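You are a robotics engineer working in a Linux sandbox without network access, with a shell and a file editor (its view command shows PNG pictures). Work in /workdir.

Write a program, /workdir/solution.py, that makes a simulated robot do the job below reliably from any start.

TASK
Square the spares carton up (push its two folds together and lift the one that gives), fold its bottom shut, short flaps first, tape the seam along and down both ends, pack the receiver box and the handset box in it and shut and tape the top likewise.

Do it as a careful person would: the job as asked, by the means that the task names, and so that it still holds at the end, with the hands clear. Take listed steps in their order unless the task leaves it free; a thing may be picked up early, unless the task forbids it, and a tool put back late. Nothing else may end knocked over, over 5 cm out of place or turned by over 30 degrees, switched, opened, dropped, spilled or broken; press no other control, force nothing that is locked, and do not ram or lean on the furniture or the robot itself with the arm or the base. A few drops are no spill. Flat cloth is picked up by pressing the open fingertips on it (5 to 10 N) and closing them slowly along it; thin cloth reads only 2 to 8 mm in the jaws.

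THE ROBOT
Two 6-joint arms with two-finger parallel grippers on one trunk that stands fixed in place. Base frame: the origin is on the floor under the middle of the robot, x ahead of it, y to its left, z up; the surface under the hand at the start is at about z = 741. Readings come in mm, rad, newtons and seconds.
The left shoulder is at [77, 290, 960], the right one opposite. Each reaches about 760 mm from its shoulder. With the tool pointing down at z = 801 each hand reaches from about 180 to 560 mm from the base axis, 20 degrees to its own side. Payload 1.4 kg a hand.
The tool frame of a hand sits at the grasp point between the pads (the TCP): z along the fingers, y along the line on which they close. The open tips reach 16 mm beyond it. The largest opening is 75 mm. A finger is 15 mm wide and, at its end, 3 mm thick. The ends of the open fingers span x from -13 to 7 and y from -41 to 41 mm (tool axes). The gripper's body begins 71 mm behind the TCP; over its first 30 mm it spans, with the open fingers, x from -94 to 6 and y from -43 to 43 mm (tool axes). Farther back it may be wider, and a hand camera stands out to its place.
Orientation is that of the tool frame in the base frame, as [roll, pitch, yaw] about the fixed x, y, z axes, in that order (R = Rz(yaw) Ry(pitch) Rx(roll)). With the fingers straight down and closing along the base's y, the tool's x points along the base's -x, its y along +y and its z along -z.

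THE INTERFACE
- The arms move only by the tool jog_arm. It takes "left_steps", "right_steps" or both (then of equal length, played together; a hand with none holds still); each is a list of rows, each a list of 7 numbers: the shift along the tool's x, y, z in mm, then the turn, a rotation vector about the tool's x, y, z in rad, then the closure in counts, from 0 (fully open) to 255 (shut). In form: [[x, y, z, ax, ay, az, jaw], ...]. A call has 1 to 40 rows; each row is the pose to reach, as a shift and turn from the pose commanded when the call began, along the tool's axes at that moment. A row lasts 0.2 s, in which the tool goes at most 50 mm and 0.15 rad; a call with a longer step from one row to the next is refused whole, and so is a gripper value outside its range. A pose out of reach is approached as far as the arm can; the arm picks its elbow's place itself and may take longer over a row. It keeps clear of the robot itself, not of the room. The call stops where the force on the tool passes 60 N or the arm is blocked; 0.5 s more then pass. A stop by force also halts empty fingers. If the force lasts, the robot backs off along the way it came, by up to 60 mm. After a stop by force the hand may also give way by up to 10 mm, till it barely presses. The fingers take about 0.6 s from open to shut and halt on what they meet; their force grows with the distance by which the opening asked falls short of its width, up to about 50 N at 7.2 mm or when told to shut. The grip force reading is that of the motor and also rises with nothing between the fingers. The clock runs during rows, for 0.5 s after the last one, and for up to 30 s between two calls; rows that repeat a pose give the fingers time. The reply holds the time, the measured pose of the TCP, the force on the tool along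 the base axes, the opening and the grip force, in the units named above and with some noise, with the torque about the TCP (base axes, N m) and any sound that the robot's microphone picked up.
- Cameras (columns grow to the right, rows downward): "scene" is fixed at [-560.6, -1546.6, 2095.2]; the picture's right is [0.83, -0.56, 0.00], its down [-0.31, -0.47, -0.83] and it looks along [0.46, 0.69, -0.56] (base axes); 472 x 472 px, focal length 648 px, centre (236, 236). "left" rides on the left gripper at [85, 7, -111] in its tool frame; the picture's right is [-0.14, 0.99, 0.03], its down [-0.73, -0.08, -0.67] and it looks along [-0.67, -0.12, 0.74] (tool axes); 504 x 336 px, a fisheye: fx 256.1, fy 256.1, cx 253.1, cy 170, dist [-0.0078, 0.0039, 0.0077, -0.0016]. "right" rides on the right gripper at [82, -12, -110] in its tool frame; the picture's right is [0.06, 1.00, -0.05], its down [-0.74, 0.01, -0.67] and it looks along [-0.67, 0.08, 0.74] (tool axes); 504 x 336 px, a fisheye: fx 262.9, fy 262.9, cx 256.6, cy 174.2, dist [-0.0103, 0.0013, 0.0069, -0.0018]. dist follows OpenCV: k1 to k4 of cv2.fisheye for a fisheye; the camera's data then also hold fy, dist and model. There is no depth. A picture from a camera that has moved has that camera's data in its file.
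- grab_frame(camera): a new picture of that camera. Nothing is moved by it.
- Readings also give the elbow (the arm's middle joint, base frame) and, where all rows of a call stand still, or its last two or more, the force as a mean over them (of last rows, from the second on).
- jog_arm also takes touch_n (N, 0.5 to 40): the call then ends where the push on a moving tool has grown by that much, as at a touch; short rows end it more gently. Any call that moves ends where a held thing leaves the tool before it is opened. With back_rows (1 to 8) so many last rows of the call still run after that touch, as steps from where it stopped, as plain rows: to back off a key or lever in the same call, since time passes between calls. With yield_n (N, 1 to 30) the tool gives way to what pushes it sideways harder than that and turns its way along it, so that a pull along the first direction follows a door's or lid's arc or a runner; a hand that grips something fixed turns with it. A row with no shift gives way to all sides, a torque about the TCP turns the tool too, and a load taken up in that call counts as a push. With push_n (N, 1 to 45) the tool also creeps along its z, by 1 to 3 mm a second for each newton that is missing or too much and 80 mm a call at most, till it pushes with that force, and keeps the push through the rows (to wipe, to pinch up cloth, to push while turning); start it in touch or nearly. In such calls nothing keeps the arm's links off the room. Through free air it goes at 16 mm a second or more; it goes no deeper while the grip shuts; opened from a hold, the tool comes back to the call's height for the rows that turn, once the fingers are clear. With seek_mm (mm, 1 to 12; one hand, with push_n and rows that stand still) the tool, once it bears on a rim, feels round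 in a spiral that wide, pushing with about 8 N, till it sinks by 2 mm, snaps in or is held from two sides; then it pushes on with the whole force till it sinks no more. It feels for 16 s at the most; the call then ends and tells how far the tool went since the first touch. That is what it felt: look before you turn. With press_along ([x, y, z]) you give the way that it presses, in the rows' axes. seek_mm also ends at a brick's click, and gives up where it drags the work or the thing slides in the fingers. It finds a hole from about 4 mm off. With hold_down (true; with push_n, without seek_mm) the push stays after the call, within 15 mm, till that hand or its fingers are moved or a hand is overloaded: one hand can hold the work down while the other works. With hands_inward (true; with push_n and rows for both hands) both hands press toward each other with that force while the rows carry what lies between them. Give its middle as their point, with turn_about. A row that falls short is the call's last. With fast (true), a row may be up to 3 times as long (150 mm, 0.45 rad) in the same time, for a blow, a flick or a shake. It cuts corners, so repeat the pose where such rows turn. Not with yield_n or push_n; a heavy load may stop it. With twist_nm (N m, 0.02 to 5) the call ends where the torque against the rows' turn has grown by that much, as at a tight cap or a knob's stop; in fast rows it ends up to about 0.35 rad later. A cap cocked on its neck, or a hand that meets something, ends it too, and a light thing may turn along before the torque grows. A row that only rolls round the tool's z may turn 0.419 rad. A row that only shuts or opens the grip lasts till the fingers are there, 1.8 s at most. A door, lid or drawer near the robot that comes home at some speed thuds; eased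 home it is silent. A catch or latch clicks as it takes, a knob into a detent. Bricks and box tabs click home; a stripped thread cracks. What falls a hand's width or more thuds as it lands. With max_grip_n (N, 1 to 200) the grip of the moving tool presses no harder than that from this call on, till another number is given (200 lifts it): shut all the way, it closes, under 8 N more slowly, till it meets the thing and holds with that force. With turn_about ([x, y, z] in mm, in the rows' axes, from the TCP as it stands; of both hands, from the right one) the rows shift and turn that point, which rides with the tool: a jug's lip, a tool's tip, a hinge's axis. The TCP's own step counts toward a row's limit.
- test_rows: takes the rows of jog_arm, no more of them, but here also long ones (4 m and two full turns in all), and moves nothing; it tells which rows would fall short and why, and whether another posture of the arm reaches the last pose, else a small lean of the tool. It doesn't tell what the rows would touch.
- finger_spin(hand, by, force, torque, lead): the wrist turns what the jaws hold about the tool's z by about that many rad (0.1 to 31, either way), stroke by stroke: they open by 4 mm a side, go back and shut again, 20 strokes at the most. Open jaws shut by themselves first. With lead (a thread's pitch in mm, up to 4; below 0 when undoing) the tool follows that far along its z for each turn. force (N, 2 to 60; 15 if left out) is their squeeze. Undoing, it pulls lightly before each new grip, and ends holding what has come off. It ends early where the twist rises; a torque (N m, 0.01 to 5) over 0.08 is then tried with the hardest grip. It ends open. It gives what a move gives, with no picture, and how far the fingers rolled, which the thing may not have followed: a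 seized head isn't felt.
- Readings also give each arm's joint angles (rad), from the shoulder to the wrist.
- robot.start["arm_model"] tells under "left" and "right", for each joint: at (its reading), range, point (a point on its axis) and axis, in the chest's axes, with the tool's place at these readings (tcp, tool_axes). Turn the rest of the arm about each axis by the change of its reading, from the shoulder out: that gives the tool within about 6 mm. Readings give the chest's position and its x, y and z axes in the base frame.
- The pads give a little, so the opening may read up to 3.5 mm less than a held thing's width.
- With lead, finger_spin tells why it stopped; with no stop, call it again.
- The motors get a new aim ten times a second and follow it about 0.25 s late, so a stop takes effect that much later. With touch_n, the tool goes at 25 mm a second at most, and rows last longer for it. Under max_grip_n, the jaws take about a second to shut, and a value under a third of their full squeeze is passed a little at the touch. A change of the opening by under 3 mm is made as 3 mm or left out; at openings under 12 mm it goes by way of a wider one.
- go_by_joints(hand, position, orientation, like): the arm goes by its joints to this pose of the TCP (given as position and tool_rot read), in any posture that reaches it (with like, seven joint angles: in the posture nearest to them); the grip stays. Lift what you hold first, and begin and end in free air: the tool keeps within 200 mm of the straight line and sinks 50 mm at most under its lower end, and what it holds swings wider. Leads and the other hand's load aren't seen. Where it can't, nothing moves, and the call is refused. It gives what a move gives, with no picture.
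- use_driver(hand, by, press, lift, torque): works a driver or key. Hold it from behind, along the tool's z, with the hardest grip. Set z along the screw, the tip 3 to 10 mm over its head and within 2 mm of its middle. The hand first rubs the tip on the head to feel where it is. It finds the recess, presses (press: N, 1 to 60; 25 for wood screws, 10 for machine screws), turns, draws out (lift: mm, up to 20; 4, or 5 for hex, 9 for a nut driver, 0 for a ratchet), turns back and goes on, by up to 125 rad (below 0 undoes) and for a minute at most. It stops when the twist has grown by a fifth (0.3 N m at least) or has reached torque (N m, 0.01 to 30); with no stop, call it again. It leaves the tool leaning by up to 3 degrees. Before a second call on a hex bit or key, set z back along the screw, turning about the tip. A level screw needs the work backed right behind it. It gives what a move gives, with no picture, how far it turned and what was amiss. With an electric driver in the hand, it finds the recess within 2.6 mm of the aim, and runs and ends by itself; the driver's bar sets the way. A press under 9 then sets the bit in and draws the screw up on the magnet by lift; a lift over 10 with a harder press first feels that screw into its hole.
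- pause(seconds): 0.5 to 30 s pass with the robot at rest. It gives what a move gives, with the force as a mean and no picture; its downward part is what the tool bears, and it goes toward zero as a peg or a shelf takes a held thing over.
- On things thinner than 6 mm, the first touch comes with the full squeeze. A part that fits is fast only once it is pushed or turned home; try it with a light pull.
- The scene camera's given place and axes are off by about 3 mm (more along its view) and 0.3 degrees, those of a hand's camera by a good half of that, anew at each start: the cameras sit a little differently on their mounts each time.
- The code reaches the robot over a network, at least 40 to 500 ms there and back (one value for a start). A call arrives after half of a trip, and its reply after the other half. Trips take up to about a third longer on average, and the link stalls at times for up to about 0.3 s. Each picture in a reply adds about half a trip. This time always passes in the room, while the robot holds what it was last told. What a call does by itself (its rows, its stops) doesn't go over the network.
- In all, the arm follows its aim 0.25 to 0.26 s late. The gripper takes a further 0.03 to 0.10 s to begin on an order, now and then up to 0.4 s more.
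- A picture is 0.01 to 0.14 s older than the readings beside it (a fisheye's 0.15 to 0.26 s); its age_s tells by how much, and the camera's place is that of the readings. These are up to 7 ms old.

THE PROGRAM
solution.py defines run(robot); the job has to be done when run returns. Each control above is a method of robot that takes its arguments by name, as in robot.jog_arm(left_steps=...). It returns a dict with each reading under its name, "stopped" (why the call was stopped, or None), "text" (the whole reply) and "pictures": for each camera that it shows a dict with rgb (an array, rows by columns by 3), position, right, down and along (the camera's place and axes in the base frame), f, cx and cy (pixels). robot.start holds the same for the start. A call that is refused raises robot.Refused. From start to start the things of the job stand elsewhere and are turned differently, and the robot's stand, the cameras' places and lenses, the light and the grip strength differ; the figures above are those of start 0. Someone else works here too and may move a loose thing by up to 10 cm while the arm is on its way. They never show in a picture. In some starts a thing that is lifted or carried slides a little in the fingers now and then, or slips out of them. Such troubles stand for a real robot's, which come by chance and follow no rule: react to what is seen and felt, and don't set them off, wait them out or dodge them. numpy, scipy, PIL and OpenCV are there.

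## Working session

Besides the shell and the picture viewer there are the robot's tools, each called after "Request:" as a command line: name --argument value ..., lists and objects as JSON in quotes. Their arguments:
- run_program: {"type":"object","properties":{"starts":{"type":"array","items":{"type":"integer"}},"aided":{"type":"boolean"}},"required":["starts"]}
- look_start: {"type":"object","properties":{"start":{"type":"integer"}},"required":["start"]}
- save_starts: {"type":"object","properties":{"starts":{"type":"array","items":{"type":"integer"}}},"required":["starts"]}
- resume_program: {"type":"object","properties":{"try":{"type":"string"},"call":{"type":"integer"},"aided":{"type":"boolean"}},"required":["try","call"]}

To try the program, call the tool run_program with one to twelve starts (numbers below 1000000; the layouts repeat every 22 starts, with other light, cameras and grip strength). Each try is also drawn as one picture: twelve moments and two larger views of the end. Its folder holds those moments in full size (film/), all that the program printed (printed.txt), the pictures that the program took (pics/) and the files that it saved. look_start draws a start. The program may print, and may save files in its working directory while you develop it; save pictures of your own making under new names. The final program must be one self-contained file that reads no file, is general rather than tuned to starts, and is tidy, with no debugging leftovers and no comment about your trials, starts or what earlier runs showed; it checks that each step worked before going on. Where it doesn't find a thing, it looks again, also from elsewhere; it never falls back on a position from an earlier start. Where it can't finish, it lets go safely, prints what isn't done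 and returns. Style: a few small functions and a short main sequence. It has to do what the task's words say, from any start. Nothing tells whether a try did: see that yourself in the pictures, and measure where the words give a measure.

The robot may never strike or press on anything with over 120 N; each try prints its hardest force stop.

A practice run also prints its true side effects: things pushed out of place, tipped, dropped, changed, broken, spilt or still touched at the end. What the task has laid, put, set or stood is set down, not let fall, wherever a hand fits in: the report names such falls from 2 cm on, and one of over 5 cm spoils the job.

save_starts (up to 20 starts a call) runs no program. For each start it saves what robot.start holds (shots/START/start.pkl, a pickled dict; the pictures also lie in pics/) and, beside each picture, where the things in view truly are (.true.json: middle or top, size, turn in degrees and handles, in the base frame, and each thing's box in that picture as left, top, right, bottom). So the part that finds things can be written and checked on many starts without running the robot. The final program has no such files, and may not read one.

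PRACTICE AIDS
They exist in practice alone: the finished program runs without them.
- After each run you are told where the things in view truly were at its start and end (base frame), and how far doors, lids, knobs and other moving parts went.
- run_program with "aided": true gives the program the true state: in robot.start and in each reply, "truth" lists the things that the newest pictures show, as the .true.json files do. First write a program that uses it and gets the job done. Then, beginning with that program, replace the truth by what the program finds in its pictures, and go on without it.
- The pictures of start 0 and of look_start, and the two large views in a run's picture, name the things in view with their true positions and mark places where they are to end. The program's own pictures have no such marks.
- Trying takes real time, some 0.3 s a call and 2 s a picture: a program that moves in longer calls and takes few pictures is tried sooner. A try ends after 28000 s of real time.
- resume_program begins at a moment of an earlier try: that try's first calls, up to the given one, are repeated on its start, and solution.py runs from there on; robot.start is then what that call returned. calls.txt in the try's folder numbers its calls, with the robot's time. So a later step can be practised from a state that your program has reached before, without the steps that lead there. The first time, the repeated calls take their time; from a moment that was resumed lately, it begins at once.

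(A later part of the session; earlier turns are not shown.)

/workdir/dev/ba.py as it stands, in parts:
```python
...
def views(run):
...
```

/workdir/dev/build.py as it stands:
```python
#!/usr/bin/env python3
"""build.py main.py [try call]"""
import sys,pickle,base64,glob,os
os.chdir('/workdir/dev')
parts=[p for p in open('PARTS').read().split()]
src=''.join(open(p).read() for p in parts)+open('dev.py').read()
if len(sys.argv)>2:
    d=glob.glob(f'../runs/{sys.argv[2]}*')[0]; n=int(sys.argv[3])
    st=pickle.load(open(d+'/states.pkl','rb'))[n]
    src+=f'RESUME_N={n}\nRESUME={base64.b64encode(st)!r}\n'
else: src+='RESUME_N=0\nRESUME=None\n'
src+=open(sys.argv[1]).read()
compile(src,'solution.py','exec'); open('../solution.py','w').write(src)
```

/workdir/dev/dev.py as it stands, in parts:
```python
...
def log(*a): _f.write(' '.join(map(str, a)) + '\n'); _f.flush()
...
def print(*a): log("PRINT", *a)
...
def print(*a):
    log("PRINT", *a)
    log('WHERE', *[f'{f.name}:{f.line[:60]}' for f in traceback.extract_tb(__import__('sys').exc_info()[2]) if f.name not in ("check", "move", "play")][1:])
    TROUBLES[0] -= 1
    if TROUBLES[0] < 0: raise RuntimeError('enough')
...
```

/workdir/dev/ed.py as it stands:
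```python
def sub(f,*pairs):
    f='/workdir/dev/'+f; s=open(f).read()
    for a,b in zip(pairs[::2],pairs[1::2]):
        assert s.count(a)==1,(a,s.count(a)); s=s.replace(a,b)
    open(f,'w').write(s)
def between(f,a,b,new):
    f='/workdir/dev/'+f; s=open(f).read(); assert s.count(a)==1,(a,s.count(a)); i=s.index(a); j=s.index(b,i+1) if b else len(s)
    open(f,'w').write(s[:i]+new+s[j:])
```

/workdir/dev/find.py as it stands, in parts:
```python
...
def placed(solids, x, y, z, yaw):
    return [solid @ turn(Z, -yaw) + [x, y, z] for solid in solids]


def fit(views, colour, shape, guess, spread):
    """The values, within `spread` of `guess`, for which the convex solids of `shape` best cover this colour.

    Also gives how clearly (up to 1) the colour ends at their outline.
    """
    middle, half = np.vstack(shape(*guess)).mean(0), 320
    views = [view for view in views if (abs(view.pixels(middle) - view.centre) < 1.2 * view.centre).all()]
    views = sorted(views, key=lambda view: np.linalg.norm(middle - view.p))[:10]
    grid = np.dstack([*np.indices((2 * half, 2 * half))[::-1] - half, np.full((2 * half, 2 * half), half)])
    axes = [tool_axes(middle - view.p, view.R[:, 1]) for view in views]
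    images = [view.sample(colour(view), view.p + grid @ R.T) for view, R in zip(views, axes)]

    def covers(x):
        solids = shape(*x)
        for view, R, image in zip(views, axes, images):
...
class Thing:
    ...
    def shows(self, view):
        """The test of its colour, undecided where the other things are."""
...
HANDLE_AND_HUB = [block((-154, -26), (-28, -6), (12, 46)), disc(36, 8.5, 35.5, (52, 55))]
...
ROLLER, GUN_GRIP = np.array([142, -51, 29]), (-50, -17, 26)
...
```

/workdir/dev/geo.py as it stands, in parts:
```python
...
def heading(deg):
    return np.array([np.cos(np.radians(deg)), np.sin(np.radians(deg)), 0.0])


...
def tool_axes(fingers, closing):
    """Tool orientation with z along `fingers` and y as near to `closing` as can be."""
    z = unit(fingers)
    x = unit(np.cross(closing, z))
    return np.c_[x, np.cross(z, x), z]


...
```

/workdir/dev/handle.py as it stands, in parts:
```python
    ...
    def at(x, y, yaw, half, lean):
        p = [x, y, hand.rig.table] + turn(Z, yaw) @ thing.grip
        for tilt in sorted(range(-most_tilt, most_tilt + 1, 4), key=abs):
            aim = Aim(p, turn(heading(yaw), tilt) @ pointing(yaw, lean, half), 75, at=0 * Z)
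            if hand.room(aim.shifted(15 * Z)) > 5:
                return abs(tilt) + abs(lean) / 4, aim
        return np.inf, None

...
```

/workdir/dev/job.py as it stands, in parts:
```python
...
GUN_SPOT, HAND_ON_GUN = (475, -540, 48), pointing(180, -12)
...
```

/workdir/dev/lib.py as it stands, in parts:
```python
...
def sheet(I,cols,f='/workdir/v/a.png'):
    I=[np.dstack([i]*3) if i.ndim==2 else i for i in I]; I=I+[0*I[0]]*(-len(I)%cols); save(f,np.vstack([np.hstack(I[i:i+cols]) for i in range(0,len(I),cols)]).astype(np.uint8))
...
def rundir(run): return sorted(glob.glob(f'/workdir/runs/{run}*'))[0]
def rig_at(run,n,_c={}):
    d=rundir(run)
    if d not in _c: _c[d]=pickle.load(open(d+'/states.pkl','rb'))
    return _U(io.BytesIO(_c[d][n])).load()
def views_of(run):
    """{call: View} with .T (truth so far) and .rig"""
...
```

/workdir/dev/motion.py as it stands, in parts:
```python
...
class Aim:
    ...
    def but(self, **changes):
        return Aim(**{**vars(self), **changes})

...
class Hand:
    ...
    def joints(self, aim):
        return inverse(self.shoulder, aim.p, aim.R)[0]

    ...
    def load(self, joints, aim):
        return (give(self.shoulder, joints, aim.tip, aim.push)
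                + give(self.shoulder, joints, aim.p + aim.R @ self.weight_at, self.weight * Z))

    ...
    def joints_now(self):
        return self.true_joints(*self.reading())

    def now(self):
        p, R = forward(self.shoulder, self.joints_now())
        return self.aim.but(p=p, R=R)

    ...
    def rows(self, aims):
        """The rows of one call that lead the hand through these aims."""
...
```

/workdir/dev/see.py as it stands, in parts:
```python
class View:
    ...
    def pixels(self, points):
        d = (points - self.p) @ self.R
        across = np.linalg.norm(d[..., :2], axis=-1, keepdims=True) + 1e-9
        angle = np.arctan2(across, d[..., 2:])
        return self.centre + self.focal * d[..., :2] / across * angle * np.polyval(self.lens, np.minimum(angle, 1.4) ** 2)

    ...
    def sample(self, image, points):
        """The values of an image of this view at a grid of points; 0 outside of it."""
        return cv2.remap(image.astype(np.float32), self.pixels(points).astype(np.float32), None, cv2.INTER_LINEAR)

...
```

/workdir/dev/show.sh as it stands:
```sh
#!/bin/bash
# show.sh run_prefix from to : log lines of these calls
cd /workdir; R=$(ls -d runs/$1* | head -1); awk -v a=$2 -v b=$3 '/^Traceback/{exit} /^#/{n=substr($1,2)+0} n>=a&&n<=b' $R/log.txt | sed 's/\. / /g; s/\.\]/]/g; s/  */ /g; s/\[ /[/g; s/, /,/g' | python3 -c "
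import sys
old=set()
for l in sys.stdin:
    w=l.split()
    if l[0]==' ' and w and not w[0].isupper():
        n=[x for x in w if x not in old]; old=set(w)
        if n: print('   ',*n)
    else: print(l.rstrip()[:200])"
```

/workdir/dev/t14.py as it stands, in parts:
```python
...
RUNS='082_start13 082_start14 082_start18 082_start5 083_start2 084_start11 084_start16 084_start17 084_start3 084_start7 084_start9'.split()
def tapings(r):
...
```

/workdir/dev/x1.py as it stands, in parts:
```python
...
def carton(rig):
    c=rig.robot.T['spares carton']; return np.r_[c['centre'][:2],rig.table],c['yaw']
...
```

```bash
cd /workdir/dev && cat > t12.py <<'E'
exec(open('lib.py').read())
V=views_of('089_start10'); views=[v for n,v in V.items() if 376<n<426]; rig=views[-1].rig; b=rig.boxes[1]; print(len(views),b.spot,np.ptp(b.solids[0],axis=0))
x,c=fit(views,b.shows,lambda x,y,yaw:placed(b.solids,x,y,rig.table,yaw),b.spot,[30,30,15]); print(x,c)
m=b.at(z=15); vs=sorted([v for v in views if (abs(v.pixels(m)-v.centre)<1.2*v.centre).all()],key=lambda v:np.linalg.norm(m-v.p))[:10]
I=[]
for v in vs:
    R=tool_axes(m-v.p,v.R[:,1]); g=np.dstack([*np.indices((120,120))[::-1]-60,np.full((120,120),200)]); I.append((v.sample(v.rgb,v.p+g@R.T),(v.sample(b.shows(v),v.p+g@R.T)+1)*127)); print(v.side,int(np.linalg.norm(m-v.p)),end='; ')
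sheet([i[0] for i in I]+[i[1] for i in I],len(I))
E
python3 t12.py; cd ..; F='grep -v look_round'; dev/show.sh 089_start21 89 92 | $F | cut -c1-130;  dev/show.sh 089_start21 147 150 | $F | cut -c1-130; dev/show.sh 089_start21 205 208 | $F | cut -c1-130;  dev/show.sh 089_start21 372 386 | $F | sed 's/ [a-z][BWT]=[-0-9]*//g; s/\(spa\|rec\|han\)\[[^ ]*//g' | grep -v "^ *$" | cut -c1-130; grep -h SEAT runs/089_start*/log.txt | awk '{printf $2" "}'
```

```text
32 [421.8 441.7   0.6] [148.1  56.5  32.3]
[422.3 454.8  -6.6] 0.35278484
left 278; left 390; left 422; left 425; left 440; left 450; left 506; left 552; left 570; left 575; #89 take 200 R [381 -695 905] e [1 -4 2] w75
    rec[409,350,762]y-178t0 han[407,436,759]y-178t0 blu[460,-598,773]y51t0
 SEEN tape gun [454 -589.4] 50.1 err [-6 8.6] -0.9 clarity 0.96
#91 take 202 R [425 -651 882] e [2 0 0] w75
#92 take 204 R [435 -639 768] e [-4 -6 11] w75 f [1 0 -3]
    blu[460,-597,773]y51t0
PRINT Trouble: the fingers do not get round the tape gun.
WHERE move_gun:carry(rig,right,gun,near(spot)) carry:take(rig,hand,thing,lambda: aims()[0]) take:check(hand.off() < 12,f"the finge
#147 take 288 R [384 -695 905] e [4 -6 2] w75
 SEEN tape gun [456.6 -586.7] 50.3 err [-3.4 10.3] -0.7 clarity 0.96
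#149 take 290 R [428 -648 882] e [0 0 -3] w75
#150 take 292 R [438 -636 768] e [-4 -7 15] w75 f [1 0 -4]
    spa[455,8,746]y-91t0 rec[409,350,762]y-178t0 han[407,436,759]y-178t0 blu[461,-597,773]y51t0
PRINT Trouble: the fingers do not get round the tape gun.
WHERE move_gun:carry(rig,right,gun,near(spot)) carry:take(rig,hand,thing,lambda: aims()[0]) take:check(hand.off() < 12,f"the finge
#205 take 376 R [384 -693 905] e [-4 0 2] w75
 SEEN tape gun [452.1 -590.1] 49.9 err [-8.9 6.9] -1.1 clarity 0.96
#207 take 378 R [423 -651 882] e [10 -11 4] w75
#208 take 380 R [433 -639 768] e [-3 -3 11] w75 f [1 0 -3]
    spa[455,8,746]y-91t0 rec[409,350,762]y-178t0 han[407,436,759]y-178t0 blu[462,-597,773]y51t0
PRINT Trouble: the fingers do not get round the tape gun.
WHERE move_gun:carry(rig,right,gun,near(spot)) carry:take(rig,hand,thing,lambda: aims()[0]) take:check(hand.off() < 12,f"the finge
#372 take 752 R [472 -577 919] e [3 -6 4] w75
       blu[493,-543,773]y50t0
 SEEN tape gun [488.6 -534.1] 49.0 err [-4.4 8.9] -1.0 clarity 0.96
#374 take 753 R [456 -597 881] e [-2 0 -2] w75
#375 take 755 R [469 -583 768] e [-1 -3 3] w75
#376 take 758 R [469 -583 768] e [-3 -1 2] w22
    blu[496,-545,773]y51t0
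 SEAT 15
#378 tape 761 R [409 -523 958] e [-3 0 -1] w22
    blu[428,-488,955]y51t0
#379 see_carton 763 L [451 207 1285] e [2 -1 -2] w0
 SEEN carton [468 -97.6] -36.6 err [1.5 -0.6] -2.6 clarity 0.94
#381 lay_tape 770 L [420 -62 1000] e [2 -1 0] w72 R [588 -187 955] e [-1 0 -6] w22
    blu[647,-225,1103]y133t91
#382 lay_tape 776 L [420 -62 915] e [-2 -3 7] w36 f [1 0 -20]
     blu[647,-225,1103]y133t92
 SEAT 14
#384 lay_tape 779 R [560 -166 877] e [-4 -1 -2] w22
    blu[619,-204,1029]y134t91
#385 lay_tape 782 L [420 -62 915] e [0 -5 9] w36 f [4 -3 -20] R [560 -166 877] e [-3 1 -3] w22 f [-4 2 0] TEXT heard: rip
    blu[619,-204,1027]y134t91
#386 lay_tape 784 R [560 -166 909] e [-64 36 8] w22 TEXT heard: rip
     blu[583,-174,1052]y151t89
 ROLLER in carton [35 2] z 16 in gun [-16 -3 -8]
PRINT Trouble: the tape does not run as it should.
WHERE tape:lay_tape(rig,top,(ROLLER - GUN_GRIP - too_high) @ HAND_ON_ lay_tape:stroke("rip",roller(115,-6,8,-5 * u)) stroke:check(
545 714 531 518 486 468 579 581 585 677 524 536 514 535 635 624 569 546 582 585 521 518 538 544 613 602 15 14 31 512 503 515 502 557 531 542 553 591 596 428 420 335 291 466 478 475 472 
```

View /workdir/v/a.png

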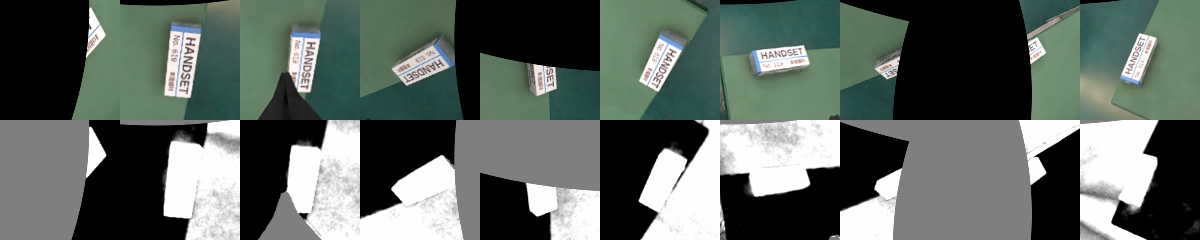

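```bash
cd /workdir/dev && grep "SEEN" ../runs/089_start21/log.txt | head -2; cat > t15.py <<'E'
exec(open('lib.py').read())
import re
from multiprocessing import Pool
def f(s):
    r=f'089_start{s}'; V=views_of(r); o=[s]; L=open(rundir(r)+'/log.txt').read().split('\n'); first=False
    for l in L:
        if l[:1]=='#': n=int(l.split()[0][1:]); who=l.split()[1]
        if 'SEAT' in l:
            v=V[n+1]; rig=v.rig; aim=rig.right.now(); first=True
            x,c=fit([v],rig.colours.blue,lambda *off:[aim.p+(HANDLE_AND_HUB[1]-GUN_GRIP+off)@HAND_ON_GUN@aim.R.T],(0,0,0),(25,6,15))
            if who=='take': o+=['\n  h%.0f'%-(aim.but(at=(ROLLER-GUN_GRIP)@HAND_ON_GUN).tip-rig.gun.at(*ROLLER))[2]]
            o+=[x,'%.2f'%c]
        if 'ROLLER' in l and first: o+=[re.findall(r'-?\d+',l)[1:4]]; first=False
    print(*o,flush=True)
Pool(2).map(f,(1,12,21,4,8,19,20,38))
E
python3 t15.py | sed "s/  */ /g; s/'//g"
```

```text
   SEEN carton [ 466.8 -223.1] 93.5 err [-8.2  0.9] -1.6 clarity 0.91
   SEEN tape gun [ 440.2 -600.1] 49.4 err [-19.8  -2.1] -1.6 clarity 0.94
1 
 h3 [-1.8 -1.2 2. ] 0.93 [ 0.5 0.5 -4.5] 0.94 [] 
 h5 [-1.6 -1.1 4.8] 0.93 [-2.1 -0.9 4.8] 0.94 [4, -6, -4] 
 h3 [-3.2 -0.5 1.8] 0.93 [-3.4 -1.2 2.5] 0.94 [-0, -6, -5]
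12 
 h2 [-0.8 -0.1 4.9] 0.93 [0.5 0.3 0.4] 0.92 [] 
 h1 [-2.2 -1.1 3.4] 0.93 [-2. -0.3 3.8] 0.93 [2, -10, -4] 
 h1 [-2.4 -1. 3.1] 0.93 [-2. -0.5 3.1] 0.92 [-1, -10, -3]
4 
 h2 [-1.9 -1.3 2.8] 0.94 [-1.8 -1.1 2.5] 0.94 [2, -9, -3] 
 h2 [-1. 0.1 2.8] 0.94 [-0.7 -0.1 3.4] 0.94 [2, -10, -2]
21 
 h0 [-16.3 0.3 0.6] 0.95 [-16.6 0.3 1.1] 0.95 [2, 16, -16] 
 h6 [-13.4 -0. 6.2] 0.95
8 
 h3 [15.2 -3.6 2.6] 0.00 [15.2 -3.6 2.6] 0.00 [2, -13, -3] 
 h5 [15.2 -3.6 2.6] 0.00 [15.2 -3.6 2.6] 0.00 [-3, -12, -3]
20 
 h3 [15.2 -3.6 2.6] 0.00 [15.2 -3.6 2.6] 0.00 [-2, -12, -1] 
 h3 [15.2 -3.6 2.6] 0.00 [15.2 -3.6 2.6] 0.00 [0, -14, 0]
19 
 h3 [-1. -0.8 3.5] 0.92 [-1.2 -0.6 4.2] 0.93 [1, -11, -2] 
 h3 [-2.5 -0.5 2.9] 0.92 [-2.5 -0.4 3.9] 0.93 [1, -7, -4]
38 
 h4 [15.2 -3.6 2.6] 0.00 [15.2 -3.6 2.6] 0.00 [-0, -9, -3] 
 h4 [15.2 -3.6 2.6] 0.00 [15.2 -3.6 2.6] 0.00 [4, -6, -3] 
 h6 [15.2 -3.6 2.6] 0.00 [15.2 -3.6 2.6] 0.00 [1, -11, -2]
```

View /workdir/runs/089_start21/fit_373.png

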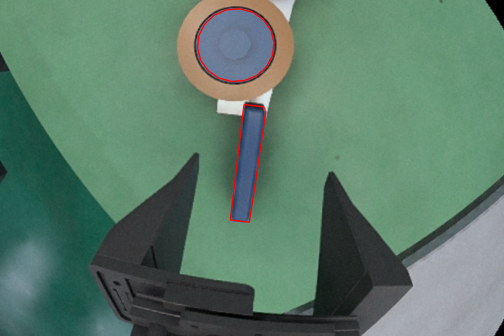

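```bash
cd /workdir/dev && cat > t12.py <<'E'
exec(open('lib.py').read())
for s in (21,1,4):
    rec={n:(name,r,p) for n,name,r,p in pickle.load(open(rundir(f'089_start{s}')+'/rec.pkl','rb'))}
    V=views_of(f'089_start{s}'); P={side:np.median([v.place for v in V.values() if v.side==side],0) for side in('left','right')}
    if s==21: print(rec[373][1].keys(),rec[373][2]['right'].keys())
    o=[]
    for n,v in V.items():
        d=np.linalg.norm(v.place-P[v.side])
        if d>0.7 or s==21 and n in (90,148,206,373): o.append('%d:%.1f'%(n,d))
    print(s,len(V),*o)
for n in (370,371,372,374,375,376):
    try: rig=rig_at('089_start21',n); h=rig.right; print(n,h.joints(h.aim),h.joints_now()-h.joints(h.aim),h.trend)
    except Exception as e: print(e)
print(h.zero,h.mount,h.shoulder[0])
E
python3 t12.py | cut -c1-400
```

```text
dict_keys(['stopped', 'text', 'taken', 'truth']) dict_keys(['position', 'right', 'down', 'along', 'f', 'cx', 'cy', 'fy', 'dist', 'model', 'age_s'])
21 207 90:0.2 148:0.5 206:0.2 373:0.2
1 154
4 112
370 [-10.  10. -35.  75.  55.  95.] [-0.   0.1 -0.2  0.1 -0.  -0. ] [-1. -1. -1.  0. -1.  1.]
371 [-10.  10. -35.  75.  55.  95.] [-0.   0.1 -0.2  0.1 -0.  -0. ] [-1. -1. -1.  0. -1.  1.]
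372 [-45.2  59.4 -55.9  87.2  12.2  86. ] [-0.2  0.6 -2.1 -0.   0.  -0.2] [-1.  1. -1.  1. -1. -1.]
374 [-48.1  60.2 -48.8  80.   12.2  82.8] [-0.1 -0.3  1.  -0.4 -0.2  0. ] [-1.  1.  1. -1. -1. -1.]
375 [-45.9  65.4 -32.8  58.4  12.2  85. ] [-0.3 -0.3 -0.3  0.3 -0.3 -0.2] [ 1.   1.   1.  -1.  -0.8  1. ]
376 [-45.9  65.4 -32.8  58.4  12.2  85. ] [-0.3 -0.3  0.   0.6 -0.1 -0.3] [ 1.   1.   1.  -1.  -0.8  1. ]
[-1.2  1.7 -1.   5.3 -2.   0.5] [ 6.   0.3 -3.5  0.1  0.  -0. ] [  71.6 -284.2  968.1]
```

```bash
cd /workdir/dev && python3 - <<'E'
from ed import *
sub('find.py','< 1.2 * view.centre).all()]','< 1.2 * view.centre).all()] or views')
E
cat > t15.py <<'E'
exec(open('t14.py').read().split("if __name__")[0])
from multiprocessing import Pool
def f(r):
    V=views_of(r); out=[]
    for t in tapings(r):
        if len(t['R'])<5: continue
        v=V[t['took']+1]; rig=v.rig; aim=rig.right.now(); nom=(ROLLER-GUN_GRIP)@HAND_ON_GUN
        x,c=fit([v],rig.colours.blue,lambda *off:[aim.p+(HANDLE_AND_HUB[1]-GUN_GRIP+off)@HAND_ON_GUN@aim.R.T],(0,0,0),(25,6,15))
        h=-(aim.but(at=nom).tip-rig.gun.at(*ROLLER))[2]; e=[]
        for n,y in t['R']:
            rig=rig_at(r,n); a=rig.right.now(); e.append((a.p+a.R@nom-rig.carton.p)@heading(rig.carton.yaw+90)-y)
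        out.append([np.mean(e),h,*x,c])
    return out
A=np.array(sum(Pool(2).map(f,RUNS+[f'089_start{s}' for s in (1,4,6,8,12,15,19,20,38)]),[])); np.set_printoptions(precision=2)
print(len(A),A.mean(0),A.std(0),A.min(0),A.max(0))
for name,p in dict(h=A[:,1],hub=A[:,4],both=(A[:,1]+A[:,4])/2).items(): e=A[:,0]-p; print(name,e.mean().round(2),e.std().round(2),abs(e).max().round(1))
E
python3 t15.py
```

```text
multiprocessing.pool.RemoteTraceback: 
"""
Traceback (most recent call last):
  File "/workdir/dev/t15.py", line 5, in f
    for t in tapings(r):
             ~~~~~~~^^^
  File "<string>", line 13, in tapings
IndexError: list index out of range
"""

The above exception was the direct cause of the following exception:

Traceback (most recent call last):
  File "/workdir/dev/t15.py", line 14, in <module>
    A=np.array(sum(Pool(2).map(f,RUNS+[f'089_start{s}' for s in (1,4,6,8,12,15,19,20,38)]),[])); np.set_printoptions(precision=2)
                   ~~~~~~~~~~~^^^^^^^^^^^^^^^^^^^^^^^^^^^^^^^^^^^^^^^^^^^^^^^^^^^^^^^^^^^^
IndexError: list index out of range
```

```bash
cd /workdir && cat dev/PARTS && wc -l dev/*.py && cat dev/all.sh
```

```text
geo.py motion.py see.py find.py handle.py job.py
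    70 dev/ba.py
    25 dev/ba2.py
    14 dev/ba3.py
    15 dev/ba4.py
    17 dev/ba5.py
    38 dev/ba6.py
    17 dev/ba7.py
    19 dev/ba8.py
    26 dev/ba9.py
   128 dev/base0.py
    13 dev/build.py
    33 dev/cam.py
    30 dev/camerr.py
    32 dev/coll.py
   133 dev/dev.py
    42 dev/dry.py
     8 dev/ed.py
   215 dev/find.py
    48 dev/genposes.py
   102 dev/geo.py
     8 dev/gun0.py
    23 dev/gunk.py
   132 dev/handle.py
   438 dev/job.py
   280 dev/job_old.py
    39 dev/kin.py
    30 dev/layouts.py
    33 dev/lib.py
     7 dev/m.py
     5 dev/m_all.py
     6 dev/m_cal.py
    20 dev/m_long.py
    24 dev/m_square.py
    20 dev/m_tumble.py
   182 dev/motion.py
   135 dev/motion_old.py
    10 dev/plot.py
   153 dev/see.py
    23 dev/sheet.py
    18 dev/t1.py
    13 dev/t10.py
    17 dev/t11.py
    14 dev/t12.py
    18 dev/t13.py
    25 dev/t14.py
    16 dev/t15.py
    16 dev/t2.py
    19 dev/t3.py
    14 dev/t4.py
     8 dev/t5.py
    34 dev/t6.py
    39 dev/t7.py
    31 dev/t8.py
    19 dev/t9.py
    31 dev/tapek.py
    61 dev/x1.py
     7 dev/zoom.py
  2993 total
#!/bin/bash
# build the whole job with logging (no dry run)
cd /workdir; python3 dev/build.py ${1:-m_all.py} && python3 -m pyflakes solution.py 2>/dev/null | grep -i undefined; true
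```

```bash
cd /workdir/dev && cat geo.py motion.py
```

```text
import contextlib
import itertools

import cv2
import numpy as np
from scipy.optimize import differential_evolution
from scipy.sparse import coo_matrix
from scipy.sparse.csgraph import connected_components
from scipy.spatial.transform import Rotation

X, Y, Z = np.eye(3)


def unit(v):
    return np.asarray(v, float) / np.linalg.norm(v, axis=-1, keepdims=True)


def heading(deg):
    return np.array([np.cos(np.radians(deg)), np.sin(np.radians(deg)), 0.0])


def bearing(v):
    return np.degrees(np.arctan2(v[1], v[0]))


def wrap(deg, period=360):
    return (deg + period / 2) % period - period / 2


def spin(vector):
    """Rotation matrix of a rotation vector (rad)."""
    angle = np.linalg.norm(vector)
    x, y, z = np.asarray(vector) / max(angle, 1e-12)
    k = np.array([[0, -z, y], [z, 0, -x], [-y, x, 0]])
    return np.eye(3) + np.sin(angle) * k + (1 - np.cos(angle)) * k @ k


def turn(axis, deg):
    return spin(np.radians(deg) * np.asarray(axis))


def rotvec(matrix):
    return Rotation.from_matrix(matrix).as_rotvec()


def tool_axes(fingers, closing):
    """Tool orientation with z along `fingers` and y as near to `closing` as can be."""
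    z = unit(fingers)
    x = unit(np.cross(closing, z))
    return np.c_[x, np.cross(z, x), z]


def pointing(yaw, pitch=0, roll=0):
    """Fingers raised by `pitch` from straight down toward `yaw`, then rolled about themselves."""
    return turn(Z, yaw) @ turn(Y, -pitch) @ np.diag([-1.0, 1, -1]) @ turn(Z, roll)


SHOULDER = {"left": (np.array([60.0, 300, 960]), np.eye(3)), "right": (np.array([60.0, -300, 960]), np.eye(3))}
UPPER_ARM, FOREARM, WRIST_LINK = np.array([0, 0, 264.0]), np.array([245.0, 0, 60]), 74.0
WRIST_IN_TOOL = np.array([-44.0, 0, -166.3])
TOOL_ON_FLANGE = np.array([[0, 0, 1.0], [0, 1, 0], [-1, 0, 0]])
JOINT_LIMITS = np.array([[-140, 140], [-88, 118], [-70, 85], [-88, 88], [-88, 88], [-118, 118]])
JOINT_AXES = (Z, Y, Y, Y, Z, X)
JOINT_STIFFNESS = np.array([80e3, 80e3, 80e3, 10e3, 10e3, 10e3])
JOINT_LAG = np.array([0.22, 0.55, 0.5, 0.45, 0.4, 0.3])
JOINT_PLAY = np.array([0.19, 0.03, 0.01, 0.01, 0.04, 0.02])
JOINT_BENDING = 0.07
ROW_LIMITS = 48, 0.14
HAND_BULGES, TRUNK_EDGE = np.array([[85, 0, -111], [-110, 0, -150]]), np.array([170, np.inf, 925])
JOINT_SAG, HAND_MIDDLE = np.array([0, 1.5, 0.42, 0.45, 1.0, 0.35]), np.array([-30.0, 0, -100])


def links(shoulder, joints):
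    """Origins and orientations of the six links at these joint angles (deg)."""
    offsets = (0 * X, 20 * X, UPPER_ARM, FOREARM, WRIST_LINK * X, 0 * X)
    (p, R), out = shoulder, []
    for offset, axis, angle in zip(offsets, JOINT_AXES, joints):
        p, R = p + R @ offset, R @ turn(axis, angle)
        out.append((p, R))
    return out


def forward(shoulder, joints):
    p, R = links(shoulder, joints)[-1]
    R = R @ TOOL_ON_FLANGE
    return p - R @ WRIST_IN_TOOL, R


def inverse(shoulder, p, R):
    """Joint angles (deg) for a tool pose, and by how much (mm) it is out of reach."""
    wrist = (p + R @ WRIST_IN_TOOL - shoulder[0]) @ shoulder[1]
    swing = bearing(wrist)
    M = turn(Z, -swing) @ shoulder[1].T @ R @ TOOL_ON_FLANGE.T
    pitch = np.arctan2(-M[2, 0], M[0, 0])
    yaw, roll = np.arcsin(np.clip(M[1, 0], -1, 1)), np.arctan2(-M[1, 2], M[1, 1])
    out = np.hypot(*wrist[:2]) - 20 - WRIST_LINK * np.cos(pitch)
    up = wrist[2] + WRIST_LINK * np.sin(pitch)
    a, b, c = UPPER_ARM[2], np.linalg.norm(FOREARM), np.hypot(out, up)
    bend = np.arccos(np.clip((c * c - a * a - b * b) / (2 * a * b), -1, 1))
    lift = np.arctan2(out, up) - np.arctan2(b * np.sin(bend), a + b * np.cos(bend))
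    elbow = bend - np.arctan2(FOREARM[0], FOREARM[2])
    return np.r_[swing, np.degrees([lift, elbow, pitch - lift - elbow, yaw, roll])], max(0, c - a - b)


class Trouble(Exception):
    """A step did not work."""


def check(holds, trouble):
    if not holds:
        raise Trouble(trouble)


class Aim:
    """Where a hand is to be, how wide its jaws are, and with what force it pushes at a point of the tool."""

    def __init__(self, p, R, width, push=(0, 0, 0), at=(0, 0, 16)):
        self.p, self.R, self.width = np.array(p, float), R, width
        self.push, self.at = np.array(push, float), np.array(at, float)

    def but(self, **changes):
        return Aim(**{**vars(self), **changes})

    def shifted(self, by, **changes):
        return self.but(p=self.p + by, **changes)

    def back(self, mm, **changes):
        return self.shifted(-mm * self.R[:, 2], **changes)

    def toward(self, other, share):
        R = self.R @ spin(share * rotvec(self.R.T @ other.R))
        tip = self.p + self.R @ other.at
        return tip_at(tip + share * (other.tip - tip), R, self.width + share * (other.width - self.width),
                      self.push + share * (other.push - self.push), other.at)

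    @property
    def tip(self):
        return self.p + self.R @ self.at


def tip_at(point, R, width=0, push=(0, 0, 0), at=(0, 0, 16)):
    return Aim(point - R @ at, R, width, push, at)


def give(shoulder, joints, point, force):
    """How far (deg) the soft joints must be led ahead for the arm to exert this force at this point."""
    frames = links(shoulder, joints)
    axes = np.array([R @ axis for (_, R), axis in zip(frames, JOINT_AXES)])
    moments = np.cross(point - np.array([p for p, _ in frames]), force)
    return np.degrees((axes * moments).sum(1) / JOINT_STIFFNESS)


class Hand:
    """One arm. Aims are true poses: the errors of the joints' readings are allowed for here."""

    def __init__(self, rig, side):
        self.rig, self.side, self.sign = rig, side, 1 if side == "left" else -1
        self.shoulder = SHOULDER[side]
        self.zero, self.mount, self.trend = np.zeros(6), np.zeros(6), np.zeros(6)
        self.weight, self.weight_at, self.taken_at = 0.0, np.zeros(3), None
        self.commanded = self.reading()
        self.aim = Aim(*self.commanded, self.width())

    def reading(self):
        state = self.rig.state
        R = Rotation.from_euler("xyz", state[self.side + "_tool_rot"]).as_matrix()
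        return np.array(state[self.side + "_position"]), R

    def width(self):
        return self.rig.state[self.side + "_grip_width"]

    def joints(self, aim):
        return inverse(self.shoulder, aim.p, aim.R)[0]

    def room(self, aim):
        """The least room that the joints have to their limits (deg), or the hand to the trunk (mm), at this aim."""
        joints, beyond = inverse(self.shoulder, aim.p, aim.R)
        clear = (aim.p + HAND_BULGES @ aim.R.T - TRUNK_EDGE).max(1).min()
        return min(((joints - self.zero - JOINT_LIMITS.T) * [[1], [-1]]).min() - beyond, clear)

    def load(self, joints, aim):
        return (give(self.shoulder, joints, aim.tip, aim.push)
                + give(self.shoulder, joints, aim.p + aim.R @ self.weight_at, self.weight * Z))

    def slack(self, joints, aim):
        """By how much (deg) bending and play keep the joints behind their motors."""
        sag = JOINT_SAG * give(self.shoulder, joints, aim.p + aim.R @ HAND_MIDDLE, Z)
        return sag + JOINT_BENDING * self.load(joints, aim) + JOINT_PLAY * self.trend

    def true_joints(self, p, R):
        """The joint angles that go with a reading of the tool's pose."""
        joints = inverse(SHOULDER[self.side], p, R)[0] + self.zero
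        return joints - self.slack(joints, self.aim.but(p=p, R=R))

    def joints_now(self):
        return self.true_joints(*self.reading())

    def now(self):
        p, R = forward(self.shoulder, self.joints_now())
        return self.aim.but(p=p, R=R)

    def off(self):
        return np.linalg.norm(self.now().tip - self.aim.tip)

    def eased(self, aim, room=4):
        """The aim, leant about its tip by as little as gives the joints this much room."""
        for _ in range(30):
            if self.room(aim) >= room:
                break
            leans = [turn(unit(np.subtract(axis, 1)), 2) @ aim.R for axis in np.ndindex(3, 3, 3) if axis != (1, 1, 1)]
            aim = max((aim.but(p=aim.tip - R @ aim.at, R=R) for R in leans), key=self.room)
        return aim

    def command(self, aim):
        if self.room(aim) < 0:
            raise Trouble(f"the {self.side} hand cannot reach {aim.tip.round()} {self.joints(aim).round()}")
        joints = self.joints(aim)
        load = self.load(joints, aim)
        joints = joints - self.zero + self.slack(joints, aim) + load + self.trend * (JOINT_LAG + 0.05 * abs(load))
        return forward(SHOULDER[self.side], np.clip(joints, JOINT_LIMITS[:, 0] + 1, JOINT_LIMITS[:, 1] - 1))

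    def rows(self, aims):
        """The rows of one call that lead the hand through these aims."""
        (p0, R0), rows = self.commanded, []
        for aim in aims:
            self.trend = (self.trend + (5 * (self.joints(aim) - self.joints(self.aim))).clip(-1, 1)).clip(-1, 1)
            (p, R), (to_p, to_R), self.aim = self.commanded, self.command(aim), aim
            step = np.array([to_p - p, rotvec(R.T @ to_R)])
            step /= max(1, *np.linalg.norm(step, axis=1) / ROW_LIMITS)
            p, R = self.commanded = p + step[0], R @ spin(step[1])
            jaw = int(np.clip(round(255 * (1 - aim.width / 75)), 0, 255))
            rows.append([*(R0.T @ (p - p0)).tolist(), *rotvec(R0.T @ R).tolist(), jaw])
        return rows

    def anchor(self):
        """Command the pose that the hand has, so that the rows have a known origin."""
        self.aim = self.now().but(push=0 * Z)
        p, R = self.commanded = self.reading()
        self.rig.state = self.rig.robot.go_by_joints(
            hand=self.side, position=p.tolist(), orientation=Rotation.from_matrix(R).as_euler("xyz").tolist())


class Rig:
    """Both arms, and what is known of the bench."""

    def __init__(self, robot):
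        self.robot, self.state, self.heard, self.things = robot, robot.start, "", []
        self.hands = self.left, self.right = Hand(self, "left"), Hand(self, "right")

    def play(self, tracks, **options):
        """Send one row for each aim of the tracks, which are of equal length."""
        for first in range(0, len(next(iter(tracks.values()))), 40):
            rows = {hand.side + "_steps": hand.rows(aims[first:first + 40]) for hand, aims in tracks.items()}
            self.state = self.robot.jog_arm(**rows, **options)
            self.heard += self.state["text"].partition("heard:")[2].partition("\n")[0]
            if self.state["stopped"] or "short" in self.state["text"]:
                for hand in tracks:
                    hand.anchor()
                raise Trouble("a move was stopped")

    def move(self, paths, speed=100, rest=0):
        """Lead each hand through its aims (lists of equal length) in straight lines, at `speed` mm/s."""
        paths = {hand: [hand.aim, *map(hand.eased, np.ravel(way))] for hand, way in paths.items()}
        tracks = {hand: [] for hand in paths}
        for leg in range(1, len(next(iter(paths.values())))):
            count = 1
            for hand, way in paths.items():
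                (p0, R0), (p1, R1) = hand.command(way[leg - 1]), hand.command(way[leg])
                length = max(np.linalg.norm(p1 - p0), 280 * np.linalg.norm(rotvec(R0.T @ R1)))
                count = max(count, int(np.ceil(length / min(0.2 * speed, 32))))
            for hand, way in paths.items():
                tracks[hand] += [hand.eased(way[leg - 1].toward(way[leg], (i + 1) / count), 0) for i in range(count)]
        self.play({hand: track + track[-1:] * rest for hand, track in tracks.items()})

    def swing(self, aims, speed=160, rest=0):
        """Go to these aims through free air by turning each joint evenly."""
        paths = {hand: [] for hand in aims}
        for hand, aim in aims.items():
            start, end = hand.joints(hand.aim), hand.joints(hand.eased(aim))
            for share in (0.25, 0.5, 0.75):
                p, R = forward(hand.shoulder, start + share * (end - start))
                paths[hand].append(hand.aim.toward(aim, share).but(p=p, R=R))
            paths[hand].append(aim)
        self.move(paths, speed, rest)
```

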